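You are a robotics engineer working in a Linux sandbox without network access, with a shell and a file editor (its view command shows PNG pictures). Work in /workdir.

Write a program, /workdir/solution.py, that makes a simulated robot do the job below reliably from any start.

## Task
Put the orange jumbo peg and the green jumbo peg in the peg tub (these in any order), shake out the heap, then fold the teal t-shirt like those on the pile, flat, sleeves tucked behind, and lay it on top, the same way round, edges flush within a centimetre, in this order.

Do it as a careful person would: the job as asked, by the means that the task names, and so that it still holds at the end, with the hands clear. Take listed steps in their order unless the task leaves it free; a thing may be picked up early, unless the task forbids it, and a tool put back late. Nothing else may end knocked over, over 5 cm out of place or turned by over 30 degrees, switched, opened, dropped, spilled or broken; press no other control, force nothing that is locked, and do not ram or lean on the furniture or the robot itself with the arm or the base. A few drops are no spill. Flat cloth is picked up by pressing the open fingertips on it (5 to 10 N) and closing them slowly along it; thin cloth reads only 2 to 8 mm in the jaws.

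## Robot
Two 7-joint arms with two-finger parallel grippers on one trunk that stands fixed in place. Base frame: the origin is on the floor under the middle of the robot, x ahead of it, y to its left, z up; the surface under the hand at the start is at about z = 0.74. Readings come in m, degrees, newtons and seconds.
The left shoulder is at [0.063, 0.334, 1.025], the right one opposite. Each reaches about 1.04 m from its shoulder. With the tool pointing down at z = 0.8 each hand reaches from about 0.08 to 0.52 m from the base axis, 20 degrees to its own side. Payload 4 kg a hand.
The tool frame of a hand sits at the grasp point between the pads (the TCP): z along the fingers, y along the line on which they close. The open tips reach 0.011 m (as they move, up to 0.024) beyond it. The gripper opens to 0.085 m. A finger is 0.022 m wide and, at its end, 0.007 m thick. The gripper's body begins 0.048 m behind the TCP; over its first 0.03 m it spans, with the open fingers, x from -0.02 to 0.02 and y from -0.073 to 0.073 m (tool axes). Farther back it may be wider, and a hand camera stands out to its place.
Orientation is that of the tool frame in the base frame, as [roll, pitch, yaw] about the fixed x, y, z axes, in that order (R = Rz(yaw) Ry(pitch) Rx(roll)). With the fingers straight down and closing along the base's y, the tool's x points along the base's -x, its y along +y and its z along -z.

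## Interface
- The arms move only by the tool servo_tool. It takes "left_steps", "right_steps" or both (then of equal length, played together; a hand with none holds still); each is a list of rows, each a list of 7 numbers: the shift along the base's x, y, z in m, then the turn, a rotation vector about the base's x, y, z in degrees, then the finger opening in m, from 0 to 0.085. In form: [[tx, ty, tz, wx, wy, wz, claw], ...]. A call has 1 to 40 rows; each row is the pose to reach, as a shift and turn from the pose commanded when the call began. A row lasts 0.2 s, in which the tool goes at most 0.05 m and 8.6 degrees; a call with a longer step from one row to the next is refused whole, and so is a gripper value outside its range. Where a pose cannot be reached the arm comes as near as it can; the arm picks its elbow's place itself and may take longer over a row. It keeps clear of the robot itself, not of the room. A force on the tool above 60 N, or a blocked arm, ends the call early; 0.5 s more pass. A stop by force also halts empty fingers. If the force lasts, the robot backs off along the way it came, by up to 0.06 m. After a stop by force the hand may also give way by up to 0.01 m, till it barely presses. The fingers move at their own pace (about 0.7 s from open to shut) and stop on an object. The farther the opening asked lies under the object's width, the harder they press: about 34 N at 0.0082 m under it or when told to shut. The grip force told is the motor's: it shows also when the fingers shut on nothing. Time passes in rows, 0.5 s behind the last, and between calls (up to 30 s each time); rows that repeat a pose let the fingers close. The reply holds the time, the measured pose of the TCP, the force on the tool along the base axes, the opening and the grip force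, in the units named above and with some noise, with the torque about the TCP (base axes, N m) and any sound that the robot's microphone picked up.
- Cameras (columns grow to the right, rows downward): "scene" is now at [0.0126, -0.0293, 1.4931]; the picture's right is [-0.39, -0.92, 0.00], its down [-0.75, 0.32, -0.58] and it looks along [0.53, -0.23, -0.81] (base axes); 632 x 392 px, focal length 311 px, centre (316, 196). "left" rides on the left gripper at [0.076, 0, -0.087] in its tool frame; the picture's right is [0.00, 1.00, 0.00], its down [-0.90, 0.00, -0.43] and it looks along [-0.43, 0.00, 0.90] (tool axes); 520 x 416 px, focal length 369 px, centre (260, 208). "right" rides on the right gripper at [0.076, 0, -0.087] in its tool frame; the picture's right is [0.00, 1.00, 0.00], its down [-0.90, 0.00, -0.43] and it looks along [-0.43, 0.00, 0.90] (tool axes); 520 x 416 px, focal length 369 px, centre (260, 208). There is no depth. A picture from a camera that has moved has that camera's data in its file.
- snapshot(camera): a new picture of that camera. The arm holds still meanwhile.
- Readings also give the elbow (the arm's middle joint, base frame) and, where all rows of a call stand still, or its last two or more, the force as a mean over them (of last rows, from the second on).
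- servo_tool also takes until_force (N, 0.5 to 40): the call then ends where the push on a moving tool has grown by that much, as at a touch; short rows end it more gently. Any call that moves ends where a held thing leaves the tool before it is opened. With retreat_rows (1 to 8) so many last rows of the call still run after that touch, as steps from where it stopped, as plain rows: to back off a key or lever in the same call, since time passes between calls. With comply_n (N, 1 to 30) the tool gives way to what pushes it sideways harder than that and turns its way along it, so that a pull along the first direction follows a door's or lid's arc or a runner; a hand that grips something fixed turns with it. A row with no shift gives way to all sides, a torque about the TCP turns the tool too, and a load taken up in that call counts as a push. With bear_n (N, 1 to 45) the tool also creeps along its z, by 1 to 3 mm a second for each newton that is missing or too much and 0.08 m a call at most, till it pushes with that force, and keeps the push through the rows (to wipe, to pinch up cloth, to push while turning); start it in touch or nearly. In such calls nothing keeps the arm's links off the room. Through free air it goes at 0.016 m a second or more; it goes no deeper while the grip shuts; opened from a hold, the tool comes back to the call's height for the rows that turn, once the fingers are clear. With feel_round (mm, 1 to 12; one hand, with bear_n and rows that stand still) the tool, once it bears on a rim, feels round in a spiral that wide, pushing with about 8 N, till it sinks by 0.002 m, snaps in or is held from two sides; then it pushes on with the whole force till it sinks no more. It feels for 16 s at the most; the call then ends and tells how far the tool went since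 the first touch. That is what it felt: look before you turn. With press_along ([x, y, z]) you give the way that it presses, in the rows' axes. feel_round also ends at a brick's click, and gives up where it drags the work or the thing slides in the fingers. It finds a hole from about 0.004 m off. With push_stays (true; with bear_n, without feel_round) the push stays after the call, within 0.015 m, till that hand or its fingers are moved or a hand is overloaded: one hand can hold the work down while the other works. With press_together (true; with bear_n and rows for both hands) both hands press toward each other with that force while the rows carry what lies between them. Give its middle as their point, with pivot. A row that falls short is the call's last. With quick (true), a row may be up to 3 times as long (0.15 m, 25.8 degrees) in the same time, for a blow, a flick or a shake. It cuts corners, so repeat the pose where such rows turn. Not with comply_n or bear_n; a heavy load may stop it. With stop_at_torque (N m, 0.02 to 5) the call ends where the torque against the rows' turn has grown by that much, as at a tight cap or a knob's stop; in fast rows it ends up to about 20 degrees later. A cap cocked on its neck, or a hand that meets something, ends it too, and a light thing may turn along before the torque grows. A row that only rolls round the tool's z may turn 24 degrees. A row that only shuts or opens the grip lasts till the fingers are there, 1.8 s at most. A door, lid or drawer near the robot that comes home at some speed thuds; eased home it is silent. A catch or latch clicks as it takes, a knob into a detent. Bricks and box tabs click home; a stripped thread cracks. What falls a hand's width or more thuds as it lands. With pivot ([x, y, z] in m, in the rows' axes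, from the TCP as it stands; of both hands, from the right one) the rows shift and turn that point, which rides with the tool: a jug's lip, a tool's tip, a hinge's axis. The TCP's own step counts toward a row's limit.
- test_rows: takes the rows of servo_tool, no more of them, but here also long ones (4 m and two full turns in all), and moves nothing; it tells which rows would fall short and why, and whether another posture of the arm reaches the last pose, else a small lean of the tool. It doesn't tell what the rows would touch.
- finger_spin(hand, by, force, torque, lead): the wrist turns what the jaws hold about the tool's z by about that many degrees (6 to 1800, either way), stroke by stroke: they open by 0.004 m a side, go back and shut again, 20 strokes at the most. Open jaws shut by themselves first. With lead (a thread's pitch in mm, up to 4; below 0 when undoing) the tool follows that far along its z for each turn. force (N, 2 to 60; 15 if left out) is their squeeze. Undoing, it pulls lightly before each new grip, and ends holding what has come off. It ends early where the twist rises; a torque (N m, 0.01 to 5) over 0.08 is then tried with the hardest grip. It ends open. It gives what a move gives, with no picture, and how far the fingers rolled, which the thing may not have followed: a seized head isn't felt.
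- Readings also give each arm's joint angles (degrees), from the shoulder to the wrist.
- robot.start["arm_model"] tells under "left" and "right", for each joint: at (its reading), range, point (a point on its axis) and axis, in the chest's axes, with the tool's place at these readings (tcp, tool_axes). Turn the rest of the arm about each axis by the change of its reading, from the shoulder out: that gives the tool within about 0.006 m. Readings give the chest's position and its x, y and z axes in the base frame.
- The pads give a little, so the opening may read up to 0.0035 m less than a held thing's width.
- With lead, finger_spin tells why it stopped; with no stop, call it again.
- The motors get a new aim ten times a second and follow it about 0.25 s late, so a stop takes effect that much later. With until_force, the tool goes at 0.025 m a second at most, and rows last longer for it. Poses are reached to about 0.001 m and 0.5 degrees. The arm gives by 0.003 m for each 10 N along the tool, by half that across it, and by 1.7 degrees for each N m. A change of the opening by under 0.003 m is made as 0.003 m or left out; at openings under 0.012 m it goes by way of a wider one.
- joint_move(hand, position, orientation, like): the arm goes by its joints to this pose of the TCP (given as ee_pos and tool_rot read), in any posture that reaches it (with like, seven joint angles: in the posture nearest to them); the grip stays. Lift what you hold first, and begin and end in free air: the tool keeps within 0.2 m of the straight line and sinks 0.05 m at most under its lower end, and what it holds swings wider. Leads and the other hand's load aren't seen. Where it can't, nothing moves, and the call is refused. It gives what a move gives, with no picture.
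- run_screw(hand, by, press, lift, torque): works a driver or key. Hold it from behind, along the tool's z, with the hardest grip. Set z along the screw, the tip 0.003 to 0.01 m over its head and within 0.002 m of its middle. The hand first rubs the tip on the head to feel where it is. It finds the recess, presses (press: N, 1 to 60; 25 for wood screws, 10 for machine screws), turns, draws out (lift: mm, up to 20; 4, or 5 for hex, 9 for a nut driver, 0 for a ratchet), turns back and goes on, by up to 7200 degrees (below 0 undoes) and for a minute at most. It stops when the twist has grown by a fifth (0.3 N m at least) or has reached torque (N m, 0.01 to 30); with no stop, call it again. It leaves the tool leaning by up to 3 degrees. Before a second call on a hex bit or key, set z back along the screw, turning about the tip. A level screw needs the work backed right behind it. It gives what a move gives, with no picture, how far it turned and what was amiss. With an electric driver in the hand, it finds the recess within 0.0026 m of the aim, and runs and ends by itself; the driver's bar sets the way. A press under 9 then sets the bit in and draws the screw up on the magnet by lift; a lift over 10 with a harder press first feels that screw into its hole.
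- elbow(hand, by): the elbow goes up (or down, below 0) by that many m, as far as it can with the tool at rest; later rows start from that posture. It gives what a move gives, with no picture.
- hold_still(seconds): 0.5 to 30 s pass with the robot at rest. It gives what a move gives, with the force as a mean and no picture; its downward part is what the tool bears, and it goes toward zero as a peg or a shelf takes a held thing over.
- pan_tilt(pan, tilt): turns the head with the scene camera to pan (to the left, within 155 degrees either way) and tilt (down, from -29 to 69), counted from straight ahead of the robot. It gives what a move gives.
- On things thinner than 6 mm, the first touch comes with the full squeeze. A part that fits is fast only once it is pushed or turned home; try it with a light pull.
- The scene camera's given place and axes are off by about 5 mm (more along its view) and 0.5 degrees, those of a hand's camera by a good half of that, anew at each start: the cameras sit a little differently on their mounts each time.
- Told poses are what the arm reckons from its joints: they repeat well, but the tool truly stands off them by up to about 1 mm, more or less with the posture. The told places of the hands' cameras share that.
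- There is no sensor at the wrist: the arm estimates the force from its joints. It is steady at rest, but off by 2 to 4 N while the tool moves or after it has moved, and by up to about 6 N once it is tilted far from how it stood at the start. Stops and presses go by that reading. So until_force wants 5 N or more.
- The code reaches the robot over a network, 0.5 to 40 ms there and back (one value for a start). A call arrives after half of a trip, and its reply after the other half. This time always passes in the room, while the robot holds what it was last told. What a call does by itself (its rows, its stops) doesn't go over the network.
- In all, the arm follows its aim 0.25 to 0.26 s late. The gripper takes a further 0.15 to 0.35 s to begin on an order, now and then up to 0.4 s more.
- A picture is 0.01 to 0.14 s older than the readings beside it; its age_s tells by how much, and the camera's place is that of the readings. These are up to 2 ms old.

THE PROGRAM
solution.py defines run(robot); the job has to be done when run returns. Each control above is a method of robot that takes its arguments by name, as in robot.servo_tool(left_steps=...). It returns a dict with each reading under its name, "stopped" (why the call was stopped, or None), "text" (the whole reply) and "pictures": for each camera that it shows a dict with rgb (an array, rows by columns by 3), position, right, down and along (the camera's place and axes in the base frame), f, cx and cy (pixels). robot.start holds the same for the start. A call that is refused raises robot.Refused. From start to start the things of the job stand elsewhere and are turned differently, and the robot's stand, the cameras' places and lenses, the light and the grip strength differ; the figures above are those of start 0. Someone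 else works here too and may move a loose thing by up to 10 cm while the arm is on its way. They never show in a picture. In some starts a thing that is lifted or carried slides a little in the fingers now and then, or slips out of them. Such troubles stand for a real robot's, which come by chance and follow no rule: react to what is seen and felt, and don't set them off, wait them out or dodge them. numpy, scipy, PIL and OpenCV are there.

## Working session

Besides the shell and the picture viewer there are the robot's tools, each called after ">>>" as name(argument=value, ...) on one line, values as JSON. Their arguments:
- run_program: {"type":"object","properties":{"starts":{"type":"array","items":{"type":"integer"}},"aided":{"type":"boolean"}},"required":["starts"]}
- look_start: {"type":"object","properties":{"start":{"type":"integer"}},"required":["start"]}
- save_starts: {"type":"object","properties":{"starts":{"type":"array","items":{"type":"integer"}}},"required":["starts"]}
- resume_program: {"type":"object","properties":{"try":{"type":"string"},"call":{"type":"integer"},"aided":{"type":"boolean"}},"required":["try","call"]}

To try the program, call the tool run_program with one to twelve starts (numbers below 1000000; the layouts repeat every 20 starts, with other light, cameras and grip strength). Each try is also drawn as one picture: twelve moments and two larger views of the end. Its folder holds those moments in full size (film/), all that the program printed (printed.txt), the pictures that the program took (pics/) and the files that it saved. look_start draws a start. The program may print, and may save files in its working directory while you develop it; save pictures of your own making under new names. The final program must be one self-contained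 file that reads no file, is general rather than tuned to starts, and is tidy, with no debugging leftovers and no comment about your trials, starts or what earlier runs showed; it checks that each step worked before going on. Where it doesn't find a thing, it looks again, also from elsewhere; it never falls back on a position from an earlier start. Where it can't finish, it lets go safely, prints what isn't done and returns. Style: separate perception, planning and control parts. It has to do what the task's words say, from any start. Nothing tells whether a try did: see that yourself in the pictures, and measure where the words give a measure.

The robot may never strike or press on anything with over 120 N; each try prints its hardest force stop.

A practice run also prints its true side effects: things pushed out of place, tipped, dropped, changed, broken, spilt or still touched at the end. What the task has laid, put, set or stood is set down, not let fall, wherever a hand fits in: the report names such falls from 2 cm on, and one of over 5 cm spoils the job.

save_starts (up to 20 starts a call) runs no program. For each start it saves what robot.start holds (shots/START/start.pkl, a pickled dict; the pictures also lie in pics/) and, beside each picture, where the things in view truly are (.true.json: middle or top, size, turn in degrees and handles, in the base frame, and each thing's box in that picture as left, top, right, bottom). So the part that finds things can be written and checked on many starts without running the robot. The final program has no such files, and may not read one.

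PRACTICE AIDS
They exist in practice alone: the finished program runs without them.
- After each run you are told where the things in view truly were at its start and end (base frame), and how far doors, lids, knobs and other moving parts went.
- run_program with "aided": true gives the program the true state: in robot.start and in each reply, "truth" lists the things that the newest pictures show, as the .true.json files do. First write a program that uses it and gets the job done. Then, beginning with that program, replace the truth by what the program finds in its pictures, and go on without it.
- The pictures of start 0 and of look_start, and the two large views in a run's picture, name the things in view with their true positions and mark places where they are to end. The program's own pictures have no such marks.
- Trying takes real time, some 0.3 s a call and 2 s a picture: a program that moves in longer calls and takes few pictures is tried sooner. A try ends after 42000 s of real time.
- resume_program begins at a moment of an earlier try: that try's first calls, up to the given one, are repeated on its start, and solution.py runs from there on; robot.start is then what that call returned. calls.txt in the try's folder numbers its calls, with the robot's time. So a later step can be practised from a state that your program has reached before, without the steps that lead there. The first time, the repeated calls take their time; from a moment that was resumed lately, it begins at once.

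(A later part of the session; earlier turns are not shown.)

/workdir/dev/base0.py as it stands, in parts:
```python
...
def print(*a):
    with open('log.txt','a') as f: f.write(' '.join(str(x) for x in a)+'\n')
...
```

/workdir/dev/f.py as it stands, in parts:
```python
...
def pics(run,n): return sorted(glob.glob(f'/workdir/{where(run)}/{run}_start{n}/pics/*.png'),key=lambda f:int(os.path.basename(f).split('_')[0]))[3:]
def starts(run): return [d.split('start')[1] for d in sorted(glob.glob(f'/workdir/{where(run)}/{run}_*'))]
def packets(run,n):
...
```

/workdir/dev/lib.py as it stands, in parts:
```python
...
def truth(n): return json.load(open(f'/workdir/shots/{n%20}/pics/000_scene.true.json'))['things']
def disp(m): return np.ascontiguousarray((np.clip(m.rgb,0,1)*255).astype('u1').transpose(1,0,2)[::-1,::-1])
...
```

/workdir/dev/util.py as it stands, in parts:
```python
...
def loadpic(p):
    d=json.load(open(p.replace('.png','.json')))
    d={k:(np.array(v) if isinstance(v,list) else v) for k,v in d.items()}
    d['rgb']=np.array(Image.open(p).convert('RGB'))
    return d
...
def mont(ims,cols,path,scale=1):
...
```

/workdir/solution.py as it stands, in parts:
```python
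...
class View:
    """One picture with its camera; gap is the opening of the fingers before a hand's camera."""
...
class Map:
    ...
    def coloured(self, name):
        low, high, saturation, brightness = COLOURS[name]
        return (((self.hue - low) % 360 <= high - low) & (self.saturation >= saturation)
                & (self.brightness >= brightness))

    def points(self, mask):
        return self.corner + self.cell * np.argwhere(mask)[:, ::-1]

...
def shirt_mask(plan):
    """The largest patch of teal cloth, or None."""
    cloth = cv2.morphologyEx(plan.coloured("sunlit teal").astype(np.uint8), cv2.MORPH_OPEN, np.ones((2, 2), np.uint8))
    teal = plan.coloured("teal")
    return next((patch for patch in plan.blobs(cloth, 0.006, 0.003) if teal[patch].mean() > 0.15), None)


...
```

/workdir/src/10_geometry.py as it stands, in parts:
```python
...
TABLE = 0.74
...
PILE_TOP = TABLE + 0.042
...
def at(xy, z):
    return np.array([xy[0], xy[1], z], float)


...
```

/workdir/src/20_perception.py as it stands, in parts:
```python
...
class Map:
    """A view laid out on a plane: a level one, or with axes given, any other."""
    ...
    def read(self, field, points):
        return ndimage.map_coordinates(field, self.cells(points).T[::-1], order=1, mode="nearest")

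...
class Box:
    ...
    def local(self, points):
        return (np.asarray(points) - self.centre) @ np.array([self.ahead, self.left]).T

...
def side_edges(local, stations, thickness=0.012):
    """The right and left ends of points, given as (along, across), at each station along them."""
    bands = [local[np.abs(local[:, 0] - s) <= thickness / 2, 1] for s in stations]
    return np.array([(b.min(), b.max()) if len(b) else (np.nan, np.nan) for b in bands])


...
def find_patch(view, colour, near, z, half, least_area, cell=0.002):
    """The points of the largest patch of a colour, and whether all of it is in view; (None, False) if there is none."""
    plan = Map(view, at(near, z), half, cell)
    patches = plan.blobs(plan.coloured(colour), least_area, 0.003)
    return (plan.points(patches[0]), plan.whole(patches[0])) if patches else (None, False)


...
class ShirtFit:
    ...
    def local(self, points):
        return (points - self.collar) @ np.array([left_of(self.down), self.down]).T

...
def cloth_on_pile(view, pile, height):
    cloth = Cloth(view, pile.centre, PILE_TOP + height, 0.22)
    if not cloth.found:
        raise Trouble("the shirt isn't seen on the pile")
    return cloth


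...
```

View /workdir/runs/027_start518/film.png

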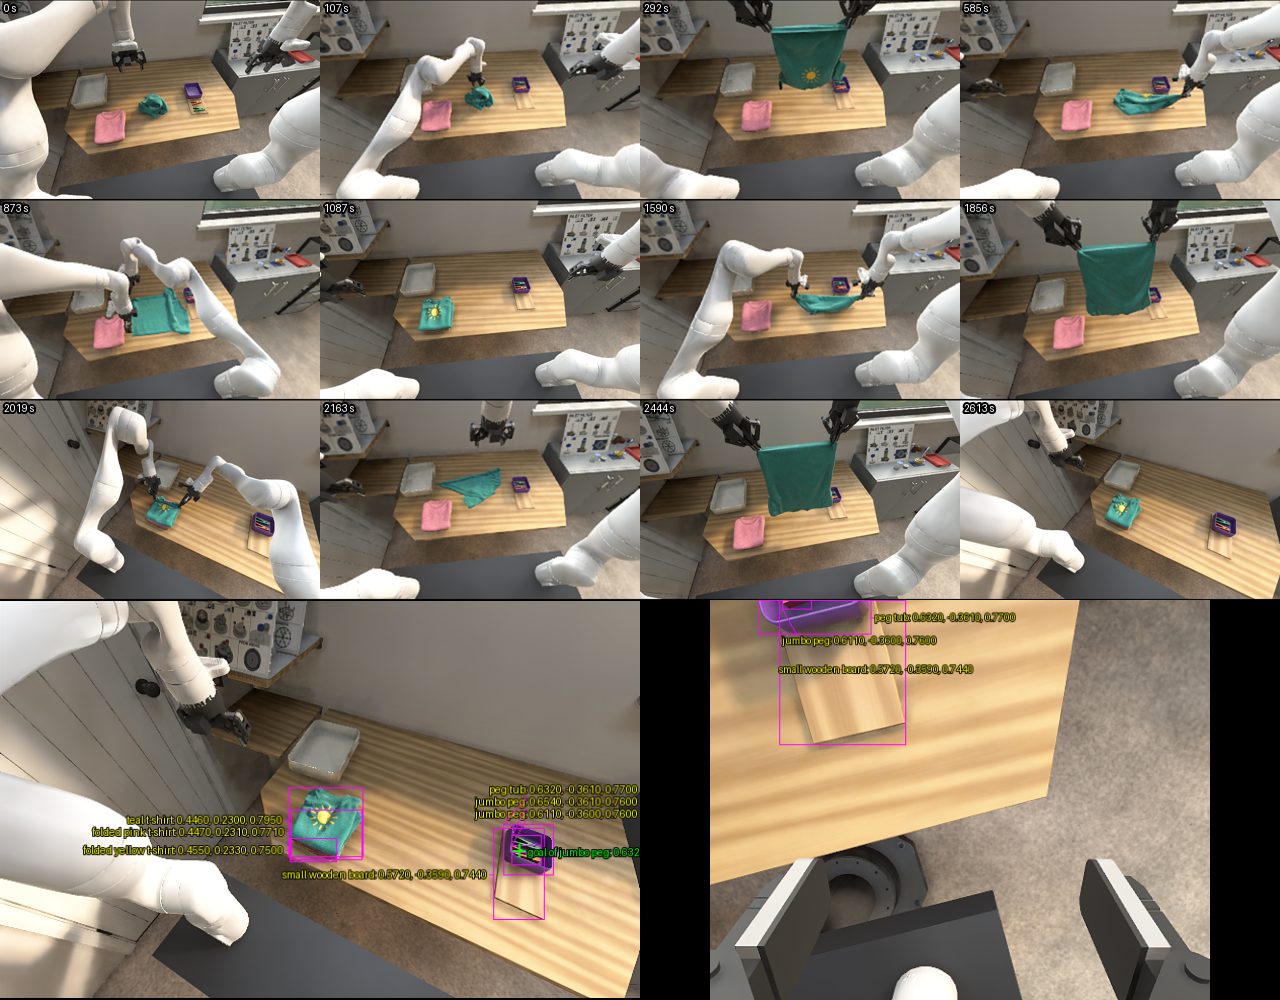

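```bash
cd /workdir; sed -n 560,675p solution.py; cat dev/pile.py
```

```text
        self.cloth, self.box = cloth, squared_box(cloth.points, ahead)
        stations = np.arange(0.05, self.box.length - 0.02, 0.02) - self.box.length / 2
        edges = side_edges(self.box.local(cloth.points), stations)
        middle = np.nanmedian(edges.mean(1))
        self.box.centre, self.halves = self.box.place(0.0, middle), np.abs(edges - middle)

    @property
    def even(self):
        return (not self.cloth.front_up and abs(self.box.length - SHIRT_LENGTH) < 0.025
                and abs(self.halves.mean() - 0.094) < 0.009 and np.abs(self.halves - 0.094).max() < 0.022)

    def shoulders(self):
        """For each hand the pinch point at a corner of the strip, where the folded side lies on the shoulder."""
        across = (np.clip(self.halves[:2].mean(0), 0.08, 0.098)[::-1] - 0.019) * [1, -1]
        ends = side_edges(self.box.local(self.cloth.points)[:, ::-1], across, 0.004)[:, 0]
        along = max(ends.mean() + 0.016, ends.max() + 0.014)
        return {hand: self.box.place(along, aside) for hand, aside in zip(HANDS, across)}


def cloth_on_pile(view, pile, height):
    cloth = Cloth(view, pile.centre, PILE_TOP + height, 0.22)
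    if not cloth.found:
        raise Trouble("the shirt isn't seen on the pile")
    return cloth


def lower_half(view, pile):
    """Where the hem's middle is, along and across the pile, with only the strip's lower half laid down."""
    local = pile.local(cloth_on_pile(view, pile, 0.006).points)
    sides = side_edges(local, (0.0, 0.018, 0.036))
    hem = side_edges(local[:, ::-1], np.mean(sides) + np.array([-0.05, 0.0, 0.05]))[:, 1]
    if not -0.035 < np.diff(sides).mean() - pile.width < 0.025:
        raise Trouble("the strip's lower half doesn't lie folded on the pile")
    return np.array([hem.mean(), sides.mean()])


class PileGauge:
    """Measures on the pile with the head's camera. A view of the bare pile takes out that camera's own error."""

    COLLAR_BEYOND_PRINT, FOLD_BULGE = 0.117, 0.008

    def __init__(self, view, pile):
        points, _ = find_patch(view, "pink", pile.centre, PILE_TOP - 0.01, 0.22, 0.015)
        if points is None or np.linalg.norm(points.mean(0) - pile.centroid) > 0.035:
            raise Trouble("the pile is no longer where it was")
        self.pile, self.error = pile, points.mean(0) - pile.centroid

    def upper_half(self, view):
        """How far the held collar is off, along and across the pile, for a centred shirt; the fold follows it half way."""
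        emblem = cloth_on_pile(view, self.pile, 0.022).emblem
        if emblem is None:
            raise Trouble("the shirt's print doesn't show on top")
        local = self.pile.local(cloth_on_pile(view, self.pile, 0.008).points - self.error)
        collar = self.pile.local(emblem - self.error)[0] + self.COLLAR_BEYOND_PRINT
        fold = side_edges(local[:, ::-1], (-0.05, 0.0, 0.05))[:, 0].mean() - self.FOLD_BULGE
        return np.array([(collar + fold) / 1.5, side_edges(local, (0.0, 0.02, 0.04)).mean()])


class Packet:
    """The folded shirt on the pile, seen from above.

    misfit is how far its worst edge is from the pile's, and off_centre how far its collar is from the middle line.
    """

    def __init__(self, view, pile):
        cloth = cloth_on_pile(view, pile, 0.008)
        local, half = pile.local(cloth.points), np.array([pile.length, pile.width]) / 2
        outermost = np.percentile(local, [0.1, 99.85], 0) - [-half, half]
        sides = side_edges(local, np.arange(-0.08, 0.061, 0.02)) - [-half[1], half[1]]
        fold = side_edges(local[:, ::-1], (-0.06, -0.03, 0.0, 0.03, 0.06))[:, 0] + half[0]
        self.misfit = np.abs(np.r_[outermost.ravel(), fold.mean(), 0.85 * sides.mean(0), 0.6 * sides.ravel()]).max()
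        under = Map(view, at(pile.centre, PILE_TOP - 0.01), 0.25, 0.002)
        uncovered = sum(np.sum(pile.distance(under.points(patch)) > 0.008)
                        for patch in under.blobs(under.coloured("pink"), 0.001, 0.002)) * under.cell ** 2
        self.off_centre = self.roughness = np.inf
        if cloth.front_up and self.misfit < 0.03 and uncovered < 0.0005:
            top = Map(view, at(pile.centre, PILE_TOP + 0.015), 0.13, 0.001)
            mask, light = shirt_mask(top).astype(np.uint8), np.log(top.rgb[..., 1] + top.rgb[..., 2] + 0.05)
            self.off_centre = abs(self.collar_place(pile, top, mask, light))
            self.roughness = self.crease_contrast(pile, top, mask, light)

    @staticmethod
    def collar_place(pile, top, mask, light):
        """Where across the pile the dark arc of the collar's seam lies."""
        seams = cv2.morphologyEx(cv2.GaussianBlur(light, (0, 0), 1), cv2.MORPH_BLACKHAT, top.disc(0.003))
        seams = cv2.GaussianBlur(np.minimum(seams, 0.12) * cv2.erode(mask, top.disc(0.004)), (0, 0), 3)
        cosines, sines = heading(np.linspace(-75, 75, 31))[..., None]

        def darkness(arc):
            across, along, radius = arc
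            return top.read(seams, pile.place(along - 0.055 * cosines, across + radius * sines)).mean()

        arcs = itertools.product(np.linspace(-0.04, 0.04, 41), np.arange(0.09, 0.125, 0.003), (0.044, 0.05, 0.056))
        return max(arcs, key=darkness)[0]

    @staticmethod
    def crease_contrast(pile, top, mask, light):
        """The contrast of the creases below the collar, apart from the print."""
        plain = (mask > 0) & (cv2.dilate(top.coloured("yellow").astype(np.uint8), top.disc(0.004)) == 0)
        inner = plain & (cv2.erode(mask, top.disc(0.016)) > 0)
        fine, coarse = (cv2.GaussianBlur(light * plain, (0, 0), size)[inner]
                        / cv2.GaussianBlur(plain.astype(np.float32), (0, 0), size)[inner] for size in (1.8, 7))
        return float(np.percentile(np.abs(fine - coarse)[pile.local(top.points(inner))[:, 0] < 0.04], 97))

    def neat(self, leniency):
        """Whether it is flush, centred and smooth; a leniency from 0 to 1 uses up the margin for errors of measure."""
        return (self.misfit < 0.0085 + 0.0015 * leniency and self.off_centre < 0.019 + 0.004 * leniency
                and self.roughness < 0.1 + 0.03 * leniency)


# ---------------------------------------------------------------- planning

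class Bench:
    """The free strip of the table between the pile and the tub, and what stands round it."""

    def __init__(self, pile, tub):
"""pile.py run starts [which,..] [cols]: strip and pile views"""
import sys,re
from lib import *
def marks(run,n,key):
    d=f'/workdir/runs/{run}_start{n}';L=open(d+'/log.txt').read().split('\n')
    fs=sorted(glob.glob(d+'/pics/*.png'),key=lambda f:int(os.path.basename(f).split('_')[0]));fs=[f for f in fs if '/000_' not in f];k=-1;row=[]
    for l in L:
        if ' snap ' in l: k+=1
        if key in l and fs[k] not in row: row.append(fs[k])
    return row
def pile_of(run,n):
    for f in sorted(glob.glob(f'/workdir/runs/{run}_start{n}/pics/*left.png'))[1:4]:
        v=V(f);p,w=find_patch(v,'pink',v.position[:2],PILE_TOP-.01,.3,.015)
        if p is not None and w:
            b=pile_box(p)
            if np.linalg.norm(b.centre-v.position[:2])<.12: return b,f
def pileview(f,b,label='',half=.17,cell=.001,z=PILE_TOP+.008):
    v=V(f);m=Map(v,at(b.centre,z),half,cell);im=disp(m)
    cv2.polylines(im,[px(m,[b.place(i*b.length/2,j*b.width/2) for i,j in((1,1),(1,-1),(-1,-1),(-1,1))])],True,(255,255,255))
    cv2.putText(im,label,(4,18),0,.6,(255,255,0),2);return im
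if __name__=='__main__':
    ims=[];run=sys.argv[1]
    for n in sys.argv[2].split(','):
        b,f0=pile_of(run,n);fs=marks(run,n,'OVERHANG')
        for k in eval('['+sys.argv[3]+']'):
            if k=='p': ims.append(pileview(f0,b,n+' pile',z=PILE_TOP-.01))
            elif k<len(fs): ims.append(pileview(fs[k],b,n+':'+os.path.basename(fs[k])[:3]))
    mont(ims,int(sys.argv[4]) if len(sys.argv)>4 else 5,'/workdir/view/a.png',1)
```

```bash
cd /workdir; grep -n "def side_edges" -A16 solution.py; grep -n "def pile_box" -A14 solution.py; grep -n "def find_patch" -A22 solution.py; grep -n "def pile" -A22 solution.py | tail -30; grep -n "PILE_TOP *=\|PILE_TOP," solution.py | head -3; cat dev/lib.py
```

```text
289:def side_edges(local, stations, thickness=0.012):
290-    """The right and left ends of points, given as (along, across), at each station along them."""
291-    bands = [local[np.abs(local[:, 0] - s) <= thickness / 2, 1] for s in stations]
292-    return np.array([(b.min(), b.max()) if len(b) else (np.nan, np.nan) for b in bands])
293-
294-
295-def squared_box(points, ahead):
296-    """The box round a folded garment, turned to the line midway between its sides."""
297-    box = Box(points, ahead)
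298-    for _ in range(2):
299-        stations = np.linspace(-0.36, 0.36, 13) * box.length
300-        middles = side_edges(box.local(points), stations).mean(1)
301-        known = np.isfinite(middles)
302-        if known.sum() > 2:
303-            box = Box(points, box.ahead + np.polyfit(stations[known], middles[known], 1)[0] * box.left)
304-    return box
305-
321:def pile_box(points):
322-    """The box of the pile's top shirt, with ahead toward its collar, whose thin tips don't show in full."""
323-    box = squared_box(points, tightest_box(points).ahead)
324-    box = max(box, Box(points, -box.ahead), key=lambda b: neck_notch(b, points))
325-    box.centre, box.length = box.place(0.003, 0.0), box.length + 0.006
326-    return box
327-
328-
329-def edge_field(picture, faint):
330-    """The edges in a picture as two fields that tell their direction, whichever side is the brighter."""
331-    dx, dy = (np.atleast_3d(cv2.Sobel(picture, -1, *order, scale=1 / 8)) for order in ((1, 0), (0, 1)))
332-    size = (dx ** 2 + dy ** 2).sum(-1) + faint ** 2
333-    return (dx ** 2 - dy ** 2).sum(-1) / size, (2 * dx * dy).sum(-1) / size
334-
335-
314:def find_patch(view, colour, near, z, half, least_area, cell=0.002):
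315-    """The points of the largest patch of a colour, and whether all of it is in view; (None, False) if there is none."""
316-    plan = Map(view, at(near, z), half, cell)
317-    patches = plan.blobs(plan.coloured(colour), least_area, 0.003)
318-    return (plan.points(patches[0]), plan.whole(patches[0])) if patches else (None, False)
319-
320-
321-def pile_box(points):
322-    """The box of the pile's top shirt, with ahead toward its collar, whose thin tips don't show in full."""
323-    box = squared_box(points, tightest_box(points).ahead)
324-    box = max(box, Box(points, -box.ahead), key=lambda b: neck_notch(b, points))
325-    box.centre, box.length = box.place(0.003, 0.0), box.length + 0.006
326-    return box
327-
328-
329-def edge_field(picture, faint):
330-    """The edges in a picture as two fields that tell their direction, whichever side is the brighter."""
331-    dx, dy = (np.atleast_3d(cv2.Sobel(picture, -1, *order, scale=1 / 8)) for order in ((1, 0), (0, 1)))
332-    size = (dx ** 2 + dy ** 2).sum(-1) + faint ** 2
333-    return (dx ** 2 - dy ** 2).sum(-1) / size, (2 * dx * dy).sum(-1) / size
334-
335-
336-def peg_match(plan, colour, half_outline, angles):
338-    red, green, blue = cv2.split(cv2.GaussianBlur(plan.rgb, (0, 0), 0.5))
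339-    if colour == "orange":
340-        tint = np.maximum(red - green - np.maximum(0.9 * (green - blue), 2.5 * (blue - green)), -0.1) + 0.6 * red
341-    else:
342-        tint = np.maximum(green - np.maximum(red, blue), 0.0)
343-    edges = edge_field(plan.rgb, 0.03)
--
1225:    def pile(self, last=None):
1226-        """The box of the pile's top."""
1227-        for place in self.places("pink", PILE_TOP, 0.015, last and last.centre):
1228-            for _ in range(3):
1229-                view = self.from_above("left", place, 0.42)
1230-                points, whole = find_patch(view, "pink", place, PILE_TOP - 0.021, 0.3, 0.015)
1231-                if points is None:
1232-                    break
1233-                box = pile_box(points)
1234-                if whole and 0.15 < box.width and box.length < 0.27 and np.linalg.norm(box.centre - place) < 0.03:
1235-                    return box
1236-                place = box.centre
1237-        raise Trouble("the pile isn't to be found")
1238-
1239-    def peg_sightings(self, colour, tub, view):
1240-        """What looks like a peg, the surest first: in the view at hand, then from other places."""
1241-        views = [view]
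1242-        yield find_peg(view, colour, tub)
1243-        for offset in ((-0.25, 0.0), (-0.1, 0.2), (0.08, 0.0), (-0.15, -0.15)):
1244-            views.append(self.from_above("right", tub.centre + offset, 0.4))
1245-            yield find_peg(views[-1], colour, tub)
1246-            yield find_peg_sides(views[-1], colour)
1247-        for view in views:
20:PILE_TOP = TABLE + 0.042
1227:        for place in self.places("pink", PILE_TOP, 0.015, last and last.centre):
from util import *
import runpy
_s=''.join(open(f).read() for f in sorted(glob.glob('/workdir/src/*.py')))
exec(compile(_s,'src','exec'),globals())
def V(f): return View(loadpic(f),None if 'scene' in f else OPEN)
def pics(pat): return sorted(glob.glob('/workdir/runs/'+pat+'.png'))
def truth(n): return json.load(open(f'/workdir/shots/{n%20}/pics/000_scene.true.json'))['things']
def disp(m): return np.ascontiguousarray((np.clip(m.rgb,0,1)*255).astype('u1').transpose(1,0,2)[::-1,::-1])
def px(m,P):
    c=m.cells(np.atleast_2d(P));n=m.rgb.shape[0];return np.round(np.c_[n-1-c[:,1],n-1-c[:,0]]).astype(np.int32)
def drawfit(c,f,label=''):
    im=disp(c.map);e=(c.mask^ndimage.binary_erosion(c.mask)).T[::-1,::-1];im[e]=(255,255,255)
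    if f:
        cv2.polylines(im,[px(c.map,[f.place(*p) for p in BODY])],True,(255,0,0))
        cv2.putText(im,f'c{f.cover:.2f} s{f.spill:.2f} h{f.hem:.2f} t{f.top:.2f}',(4,40),0,.6,(255,255,0),2)
    cv2.putText(im,label+f' A{c.area:.3f} {"F" if c.front_up else ""} {"" if c.whole else "cut"}',(4,18),0,.6,(255,255,0),2)
    return im
```

View /workdir/view/b.png

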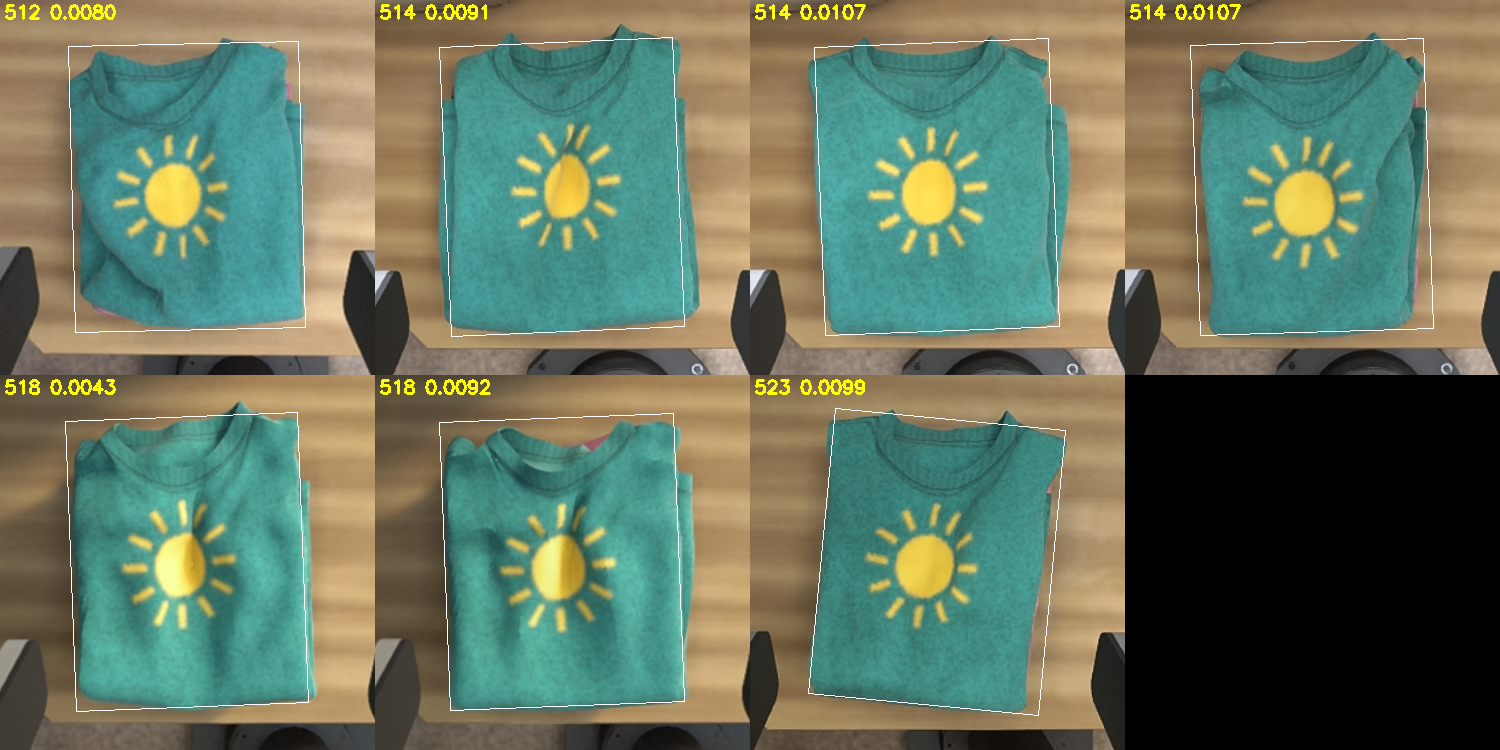

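```bash
cd /workdir/dev; cat > g.py <<'EOF'
"""g.py run: unweighted gap between the final packet's outline and the bare pile's outline (mm, + = beyond the pile)"""
from f import *
run=sys.argv[1];ims=[]
for n in starts(run):
    f,b,k=packets(run,n)[-1];fs=pics(run,n);pink=None
    for j in range(k-1,0,-1):
        if 'left' in fs[j] and 'scene' in fs[j+1]:
            v=V(fs[j])
            if abs(v.position[2]-TABLE-.42)<.01:
                p,w=find_patch(v,'pink',b.centre,PILE_TOP-.021,.2,.015,.001)
                if p is not None and w: pink=p;f0=fs[j];break
    T=b.local(cloth_on_pile(V(f),b,.008).points);P=b.local(pink)
    st=np.arange(-.09,.091,.02);ac=np.arange(-.075,.076,.025)
    s=(side_edges(T,st,.006)-side_edges(P,st,.006))*[-1,1]*1e3
    e=(side_edges(T[:,::-1],ac,.006)-side_edges(P[:,::-1],ac,.006))*[-1,1]*1e3
    o=(np.percentile(T,[.1,99.9],0)-np.percentile(P,[.1,99.9],0))*[[-1],[1]]*1e3
    r=lambda a:np.round(a).astype(int)
    print(n,'outermost near/far/right/left',r([o[0,0],o[1,0],o[0,1],o[1,1]]),'mean',r([e[:,0].mean(),e[:,1].mean(),s[:,0].mean(),s[:,1].mean()]))
    print('     R',r(s[:,0]),'L',r(s[:,1]),'near',r(e[:,0]),'far',r(e[:,1]))
    m=Map(V(f),at(b.centre,PILE_TOP+.008),.15,.0008);im=disp(m)
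    M=np.zeros(im.shape[:2],'u1');q=px(m,pink);M[q[:,1].clip(0,len(M)-1),q[:,0].clip(0,len(M)-1)]=1
    M=cv2.morphologyEx(M,cv2.MORPH_CLOSE,np.ones((5,5),'u1'))
    cv2.drawContours(im,cv2.findContours(M,cv2.RETR_EXTERNAL,1)[0],-1,(255,0,255),1);cv2.putText(im,n,(4,18),0,.6,(255,255,0),2);ims.append(im)
mont(ims,4,'/workdir/view/outline_027.png',1)
EOF
timeout 560 python3 g.py 027
```

```text
512 outermost near/far/right/left [-3 12 -4  5] mean [-4  9 -5 -1]
     R [-4 -5 -5 -6 -6 -7 -4 -5 -7 -4] L [-1 -2 -3 -3 -5 -3 -2  0  3  9] near [-3 -4 -3 -4 -6 -5 -3] far [13  6 12 10  5  3 14]
513 outermost near/far/right/left [-7 15 -3  1] mean [-7 13 -5  1]
     R [-4 -5 -4 -7 -7 -5 -5 -5 -6 -6] L [ 3  3  3  0  0 -1  0  1 -1  3] near [-8 -9 -7 -8 -6 -5 -3] far [29 12 14 16  5  8 10]
514 outermost near/far/right/left [-2 13  9  7] mean [-3 13  6  7]
     R [8 7 8 4 2 2 6 9 3 6] L [12 12 10  6  6  5  4  3  3  5] near [-4 -5 -5 -2 -2 -3 -3] far [22 12 12 14 14 10  7]
515 outermost near/far/right/left [-3 16  1  3] mean [-3 10 -5  3]
     R [ -9 -10  -8  -7  -7  -7  -3  -4  -2   3] L [ 6  5  6  4  2  4  3  3 -1 -6] near [-1 -2 -3 -4 -3 -4 -5] far [10  7  7 11 17  8 11]
516 outermost near/far/right/left [0 8 2 6] mean [0 6 1 5]
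     R [  8   7   7   4   2  -1  -1  -1 -13  -3] L [4 6 6 6 6 7 6 6 4 4] near [-4 -3 -1  0  0  1  4] far [12  4 10  4  1  2  8]
517 outermost near/far/right/left [-1  6  3  8] mean [-1  6  1  8]
     R [ 7  7  8  5  3  0 -2 -4 -5 -5] L [12 11  9  7  5  6  9  8  8  8] near [-5 -4 -2 -1  1  0  2] far [14  2  7  5  2  1  9]
518 outermost near/far/right/left [-4 11  9  9] mean [-4  8 -2  3]
     R [ -5  -6  -3  -2   0  -1   5  11  -5 -14] L [-1  0  1  2  4  5  8  9 10 -6] near [-3 -4 -5 -4 -4 -5 -3] far [24  8 19  7  0 -8  6]
519 outermost near/far/right/left [-3  9  5 -2] mean [-3  7  2 -2]
     R [ 4  4  4  2  3  0 -1  1  2  5] L [-1  1  0 -3 -6 -5 -2 -1 -4  0] near [-3 -3 -3 -3 -2 -4 -2] far [19 -1  2  7 15  0  8]
520 outermost near/far/right/left [-6 15  6  7] mean [-6 13  5  6]
     R [7 5 7 7 8 6 4 3 0 3] L [9 8 8 6 7 8 6 5 4 2] near [-3 -6 -6 -6 -7 -7 -4] far [18  5 13 16 20 10 12]
521 outermost near/far/right/left [ 0  0  6 -3] mean [-1 -1  5 -3]
     R [13  8  7  6  6  3 -1 -2  1  7] L [-1 -1 -3 -4 -5 -4 -3 -3 -5 -4] near [-2 -1 -1  0  0 -1  0] far [10 -9 -6 -1  4 -9  2]
522 outermost near/far/right/left [ 0  3 -5 -5] mean [-2  2 -7 -5]
     R [-4 -7 -5 -8 -7 -7 -9 -7 -8 -5] L [ 0 -1 -3 -6 -7 -6 -6 -7 -9 -7] near [ 1 -1 -1 -1 -2 -4 -6] far [11 -2 -3 -8  8 -5 11]
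523 outermost near/far/right/left [-3 14  4  3] mean [-3 12 -2  2]
     R [-2 -6 -5 -5 -3 -5 -5 -1  4  4] L [ 7  6  3  4  2  1  1 -1 -2  2] near [-3 -5 -4 -4 -1 -1  0] far [18 17 13  8  5 11 12]
```

View /workdir/view/outline_027.png

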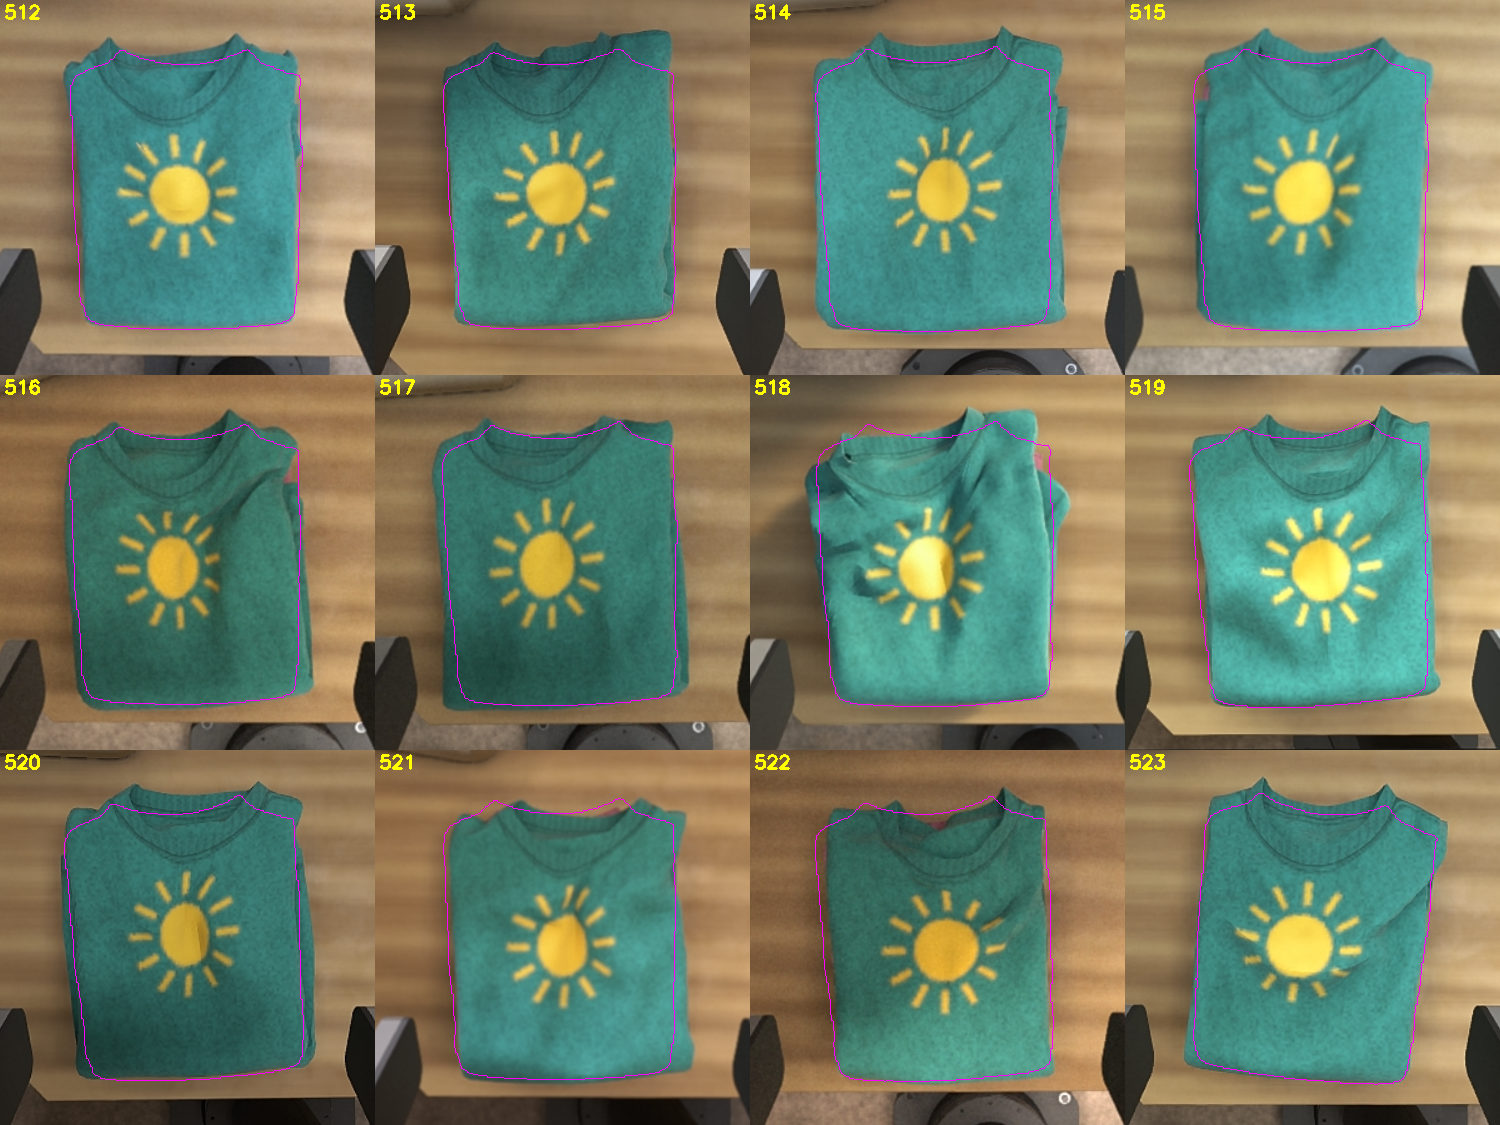

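```bash
cd /workdir; python3 - <<'EOF'
import json
t=json.load(open('shots/13/pics/000_scene.true.json'))
for x in t['things']:
    if 'shirt' in json.dumps(x): print(json.dumps(x)[:1500])
EOF
ls runs/027_start513/pics | tail -8; tail -12 runs/027_start513/calls.txt | cut -c1-200; cat runs/027_start513/pics/246_left.json; grep -n "def from_above" -A16 solution.py; grep -n "^TABLE" solution.py; ls runs/027_start513/pics | grep -c true
```

```text
{"name": "teal t-shirt", "centre": [0.673, 0.051, 0.775], "corners": [[0.553, 0.044, 0.751], [0.644, -0.055, 0.742], [0.766, 0.05, 0.747], [0.682, 0.154, 0.747]], "top_z": 0.857, "own_corners": [[0.717, 0.043, 0.741], [0.667, 0.024, 0.742], [0.557, 0.041, 0.741], [0.713, 0.108, 0.741]], "lies_open": 0.18, "neck": [0.644, 0.051, 0.796], "box": [238, 173, 295, 225]}
{"name": "folded pink t-shirt", "centre": [0.578, 0.317, 0.771], "size": [0.189, 0.229, 0.021], "yaw": -88.0, "tilt": 0, "foot_top_z": [0.761, 0.782], "box": [156, 202, 217, 261]}
{"name": "folded yellow t-shirt", "centre": [0.587, 0.32, 0.75], "size": [0.189, 0.229, 0.021], "yaw": -90.0, "tilt": 0, "foot_top_z": [0.738, 0.762], "box": [158, 207, 218, 263]}
234_right.json
234_right.png
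236_scene.json
236_scene.png
239_scene.json
239_scene.png
246_left.json
246_left.png
197 514.9 s snapshot
198 517.8 s servo_tool
199 521.5 s servo_tool
200 521.5 s snapshot
201 523.8 s servo_tool
202 526.4 s servo_tool
203 527.9 s servo_tool
204 531.9 s joint_move
205 533.6 s servo_tool
206 537.8 s joint_move
207 537.8 s snapshot
208 539.9 s joint_move
{"position": [0.5806, 0.3148, 1.1598], "right": [-0.0043, -1.0, -0.0009], "down": [-1.0, 0.0043, 0.0011], "along": [-0.0011, 0.001, -1.0], "f": 369.1, "cx": 260.0, "cy": 208.0, "age_s": 0.019}1196:    def from_above(self, hand, centre, height):
1197-        pose = self.planner.lookout(hand, centre, height, self.arms.body(OTHER[hand]))
1198-        self.arms.travel(hand, pose.but(gap=0.0) if self.arms.holds(hand, PEG_THICKNESS) else pose)
1199-        return self.arms.view(hand)
1200-
1201-    def places(self, colour, z, least_area, last):
1202-        """Places to look at: where the thing was last, then wherever the head sees its colour."""
1203-        if last is not None:
1204-            yield last
1205-        for pan, tilt in self.HEAD_TURNS:
1206-            self.arms.turn_head(pan, tilt)
1207-            points, _ = find_patch(self.arms.view("scene"), colour, (0.8, 0.0), z, 0.68, least_area, 0.004)
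1208-            if points is not None:
1209-                yield points.mean(0)
1210-
1211-    def tub(self, last=None):
1212-        """The tub's box, and a view of it and of the table before it."""
18:TABLE = 0.74
0
```

```bash
cd /workdir/dev; cat util.py | head -30; grep -n "^class Cloth" -A32 ../solution.py; cat > h.py <<'EOF'
"""h.py run: collar end triangulated from the hand's view and the head's, for the bare pile and the final packet"""
from f import *
from PIL import Image
run=sys.argv[1]
def tri(A,za,ca,B,zb,cb):
    """far extreme of two silhouettes (local points on planes za, zb; cameras ca, cb local): along, z where they agree"""
    zs=np.arange(.72,.87,.0005)
    g=lambda P,z0,c:c[0]+(P[:,0].max()-c[0])*(c[2]-zs)/(c[2]-z0)
    a,b=g(A,za,ca),g(B,zb,cb);k=np.abs(a-b).argmin();return a[k],zs[k]
for n in starts(run):
    f,b,k=packets(run,n)[-1];fs=pics(run,n)
    for j in range(k-1,0,-1):
        if 'left' in fs[j] and 'scene' in fs[j+1] and abs(V(fs[j]).position[2]-TABLE-.42)<.01:
            p,w=find_patch(V(fs[j]),'pink',b.centre,PILE_TOP,.2,.015,.001)
            if p is not None and w: break
    cam=lambda v:np.r_[b.local(v.position[:2]),v.position[2]]
    def sil(v,col,z):
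        m=Map(v,at(b.centre,z),.2,.001);M=m.coloured('pink') if col=='pink' else shirt_mask(m)
        L,c=ndimage.label(M);return b.local(m.points(L==np.bincount(L.ravel())[1:].argmax()+1))
    vl,vs=V(fs[j]),V(fs[j+1])
    pa,pz=tri(sil(vl,'pink',.78),.78,cam(vl),sil(vs,'pink',.78),.78,cam(vs))
    d=loadpic(fs[k-1]);end=np.array(Image.open(sorted(glob.glob(f'/workdir/runs/{run}_start{n}/film/11_*'))[0]).convert('RGB'))
    if end.shape!=d['rgb'].shape: print('shape',end.shape,d['rgb'].shape);continue
    d['rgb']=end;ve=View(d,None);vt=V(f)
    ta,tz=tri(sil(vt,'teal',.81),.81,cam(vt),sil(ve,'teal',.81),.81,cam(ve))
    T=[x for x in truth(int(n)) if 'pink' in x['name']]
    tf=(b.local(np.array(T[0]['centre'][:2]))[0]+T[0]['size'][1]/2) if T else np.nan
    print(n,f'pink tip {pa*1e3:.0f} z {pz:.3f} | teal tip {ta*1e3:.0f} z {tz:.3f} | teal-pink {1e3*(ta-pa):.0f} mm, higher by {1e3*(tz-pz):.0f} | true far edge at start {tf*1e3:.0f}, teal beyond it {1e3*(ta-tf):.0f}')
EOF
timeout 560 python3 h.py 027
```

```text
import numpy as np, cv2, json, pickle, glob, os
from PIL import Image
np.set_printoptions(precision=3,suppress=True,linewidth=200)
def loadpic(p):
    d=json.load(open(p.replace('.png','.json')))
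    d={k:(np.array(v) if isinstance(v,list) else v) for k,v in d.items()}
    d['rgb']=np.array(Image.open(p).convert('RGB'))
    return d
def proj(p,X):
    D=np.asarray(X)-p['position']
    z=D@p['along']
    return np.stack([p['cx']+p['f']*(D@p['right'])/z,p['cy']+p['f']*(D@p['down'])/z],-1),z
def top(p,x0=0.1,x1=1.1,y0=-0.9,y1=0.7,res=0.002,z=0.74,grid=True):
    xs=np.arange(x1,x0,-res);ys=np.arange(y1,y0,-res)
    X,Y=np.meshgrid(xs,ys,indexing='ij')
    uv,d=proj(p,np.stack([X,Y,np.full_like(X,z)],-1))
    uv[d<0]=-1
    im=cv2.remap(p['rgb'],uv[...,0].astype('f4')-.5,uv[...,1].astype('f4')-.5,cv2.INTER_CUBIC)
    if grid:
        for x in np.arange(np.ceil(x0*10)/10,x1,0.1):
            r=int(round((x1-x)/res));im[min(r,len(xs)-1),::4]=255;cv2.putText(im,f'{x:.1f}',(0,r),0,.4,(255,255,0))
        for y in np.arange(np.ceil(y0*10)/10,y1,0.1):
            c=int(round((y1-y)/res));im[::4,min(c,len(ys)-1)]=255;cv2.putText(im,f'{y:.1f}',(c,10),0,.4,(255,255,0))
    return im
def mont(ims,cols,path,scale=1):
    ims=[cv2.resize(i,None,fx=scale,fy=scale,interpolation=cv2.INTER_AREA if scale<1 else cv2.INTER_CUBIC) if scale!=1 else i for i in ims]
    h=max(i.shape[0] for i in ims);w=max(i.shape[1] for i in ims)
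    rows=(len(ims)+cols-1)//cols
    W=np.zeros((h*rows,w*cols,3),'u1')
    for k,i in enumerate(ims):
428:class Cloth:
429-    """The shirt as it lies, seen from above."""
430-
431-    def __init__(self, view, near, z=TABLE + 0.006, half=0.5):
432-        self.map = Map(view, at(near, z), half, 0.002)
433-        self.mask = shirt_mask(self.map)
434-        self.found = self.mask is not None
435-        if self.found:
436-            self.points = self.map.points(self.mask)
437-            self.area = len(self.points) * self.map.cell ** 2
438-            self.whole = self.map.whole(self.mask)
439-            self.emblem = find_print(self.map, self.mask)
440-            self.front_up = self.emblem is not None
441-            self.depth = self.map.cell * (ndimage.distance_transform_edt(self.mask)
442-                                          - ndimage.distance_transform_edt(~self.mask))
443-
444-    def extreme(self, way, near=None, within=np.inf):
445-        """The point of the cloth that lies farthest along a way, of those near a place."""
446-        points = self.points
447-        if near is not None:
448-            apart = np.linalg.norm(points - near, axis=1)
449-            points = points[apart <= max(within, apart.min() + 0.01)]
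450-        reach = points @ unit(way)
451-        return points[reach > reach.max() - 0.003].mean(0)
452-
453-    def outward(self, point):
454-        """The way out of the cloth at a point of its edge."""
455-        return unit(point - self.points[np.linalg.norm(self.points - point, axis=1) < 0.045].mean(0))
456-
457-
458-def along_outline(corners, step=0.008):
459-    return np.vstack([np.linspace(a, b, int(np.linalg.norm(b - a) / step) + 2)[:-1]
460-                      for a, b in zip(corners[:-1], corners[1:])])
--
1092:class ClothHands:
1093-    """What the hands do with cloth. Each move checks that they still hold it."""
1094-
1095-    PINCH_GAP, LOOSE_GAP = 0.042, 0.026
1096-
1097-    def __init__(self, arms):
1098-        self.arms = arms
1099-
1100-    def holds(self, hand):
1101-        return self.arms.holds(hand, 0.0008)
1102-
1103-    def check(self, hands, stopped=None):
1104-        for hand in hands:
1105-            if not self.holds(hand):
1106-                raise Trouble(f"the {hand} hand doesn't hold the shirt")
1107-        if stopped:
1108-            raise Trouble(f"the move was stopped: {stopped}")
1109-
1110-    def hover(self, poses):
1111-        """Go over the pinch points. A hand that reaches across under the other arm moves on, to leave that arm room."""
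1112-        for hand, pose in poses.items():
1113-            self.arms.travel(hand, pose.opened(OPEN).but(shift=0.045 * UP - 0.07 * pose.ahead))
1114-            if SIDE[hand] * pose.tip[1] < -0.3 and len(poses) == 2:
1115-                self.arms.go({hand: pose.opened(self.PINCH_GAP).but(shift=at(0.04 * pose.ahead, 0.055))})
1116-
1117-    def pinch(self, poses, floor=TABLE, thickness=0.01, gap=PINCH_GAP):
1118-        """Press the open fingertips on the cloth and close them slowly along it."""
1119-        def seated(clear):
1120-            return {hand: pose.opened(gap).but(
1121-                shift=(floor + clear + 0.011 * abs(pose.rot.as_matrix()[2, 0]) - pose.tip[2]) * UP)
1122-                for hand, pose in poses.items()}
1123-
1124-        def close(shares):
shape (400, 640, 3) (392, 632, 3)
shape (400, 640, 3) (392, 632, 3)
shape (400, 640, 3) (392, 632, 3)
shape (400, 640, 3) (392, 632, 3)
shape (400, 640, 3) (392, 632, 3)
shape (400, 640, 3) (392, 632, 3)
shape (400, 640, 3) (392, 632, 3)
shape (400, 640, 3) (392, 632, 3)
shape (400, 640, 3) (392, 632, 3)
shape (400, 640, 3) (392, 632, 3)
shape (400, 640, 3) (392, 632, 3)
shape (400, 640, 3) (392, 632, 3)
```

```bash
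cd /workdir/dev; python3 - <<'EOF'
s=open('h.py').read()
s=s.replace("    if end.shape!=d['rgb'].shape: print('shape',end.shape,d['rgb'].shape);continue\n",
"""    G=lambda i:cv2.cvtColor(i,cv2.COLOR_RGB2GRAY);S=cv2.SIFT_create(contrastThreshold=.015)
    (k1,d1),(k2,d2)=S.detectAndCompute(G(end),None),S.detectAndCompute(G(loadpic(fs[j+1])['rgb']),None)
    mm=[a for a,c in cv2.BFMatcher().knnMatch(d1,d2,k=2) if a.distance<.75*c.distance]
    H,inl=cv2.estimateAffinePartial2D(np.float32([k1[a.queryIdx].pt for a in mm]),np.float32([k2[a.trainIdx].pt for a in mm]),ransacReprojThreshold=1.)
    print('   reg',H.ravel().round(3),int(inl.sum()),len(mm));d=loadpic(fs[j+1]);end=cv2.warpAffine(end,H,d['rgb'].shape[1::-1])
""")
open('h.py','w').write(s)
EOF
timeout 560 python3 h.py 027
```

```text
   reg [ 0.988  0.    -0.159 -0.     0.988 -1.104] 385 469
512 pink tip 105 z 0.778 | teal tip 115 z 0.808 | teal-pink 10 mm, higher by 29 | true far edge at start 111, teal beyond it 4
   reg [ 0.987  0.    -0.046 -0.     0.987 -0.982] 391 457
513 pink tip 108 z 0.768 | teal tip 118 z 0.805 | teal-pink 9 mm, higher by 37 | true far edge at start 111, teal beyond it 6
   reg [ 0.987  0.     0.061 -0.     0.987 -0.902] 545 625
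514 pink tip 110 z 0.769 | teal tip 124 z 0.796 | teal-pink 14 mm, higher by 27 | true far edge at start 114, teal beyond it 10
   reg [ 0.987  0.    -0.005 -0.     0.987 -0.899] 358 409
515 pink tip 107 z 0.776 | teal tip 115 z 0.826 | teal-pink 8 mm, higher by 49 | true far edge at start 117, teal beyond it -2
   reg [ 0.987  0.     0.001 -0.     0.987 -0.986] 365 427
516 pink tip 106 z 0.777 | teal tip 109 z 0.821 | teal-pink 3 mm, higher by 44 | true far edge at start 117, teal beyond it -8
   reg [ 0.987  0.    -0.073 -0.     0.987 -0.885] 330 384
517 pink tip 104 z 0.788 | teal tip 112 z 0.809 | teal-pink 8 mm, higher by 20 | true far edge at start 116, teal beyond it -5
   reg [ 0.987 -0.     0.073  0.     0.987 -0.959] 268 360
518 pink tip 112 z 0.761 | teal tip 122 z 0.790 | teal-pink 9 mm, higher by 29 | true far edge at start 116, teal beyond it 6
   reg [ 0.987  0.    -0.19  -0.     0.987 -0.791] 189 250
519 pink tip 112 z 0.760 | teal tip 121 z 0.787 | teal-pink 9 mm, higher by 26 | true far edge at start 112, teal beyond it 9
   reg [ 0.987 -0.     0.045  0.     0.987 -1.032] 279 326
520 pink tip 106 z 0.777 | teal tip 119 z 0.809 | teal-pink 13 mm, higher by 32 | true far edge at start 115, teal beyond it 4
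   reg [ 0.987  0.     0.235 -0.     0.987 -0.775] 200 267
521 pink tip 104 z 0.785 | teal tip 100 z 0.823 | teal-pink -4 mm, higher by 38 | true far edge at start 116, teal beyond it -16
   reg [ 0.987  0.    -0.069 -0.     0.987 -1.001] 533 600
522 pink tip 106 z 0.779 | teal tip 108 z 0.813 | teal-pink 2 mm, higher by 33 | true far edge at start 115, teal beyond it -7
   reg [ 0.987  0.     0.104 -0.     0.987 -0.817] 337 388
523 pink tip 111 z 0.762 | teal tip 123 z 0.799 | teal-pink 12 mm, higher by 37 | true far edge at start 114, teal beyond it 9
```

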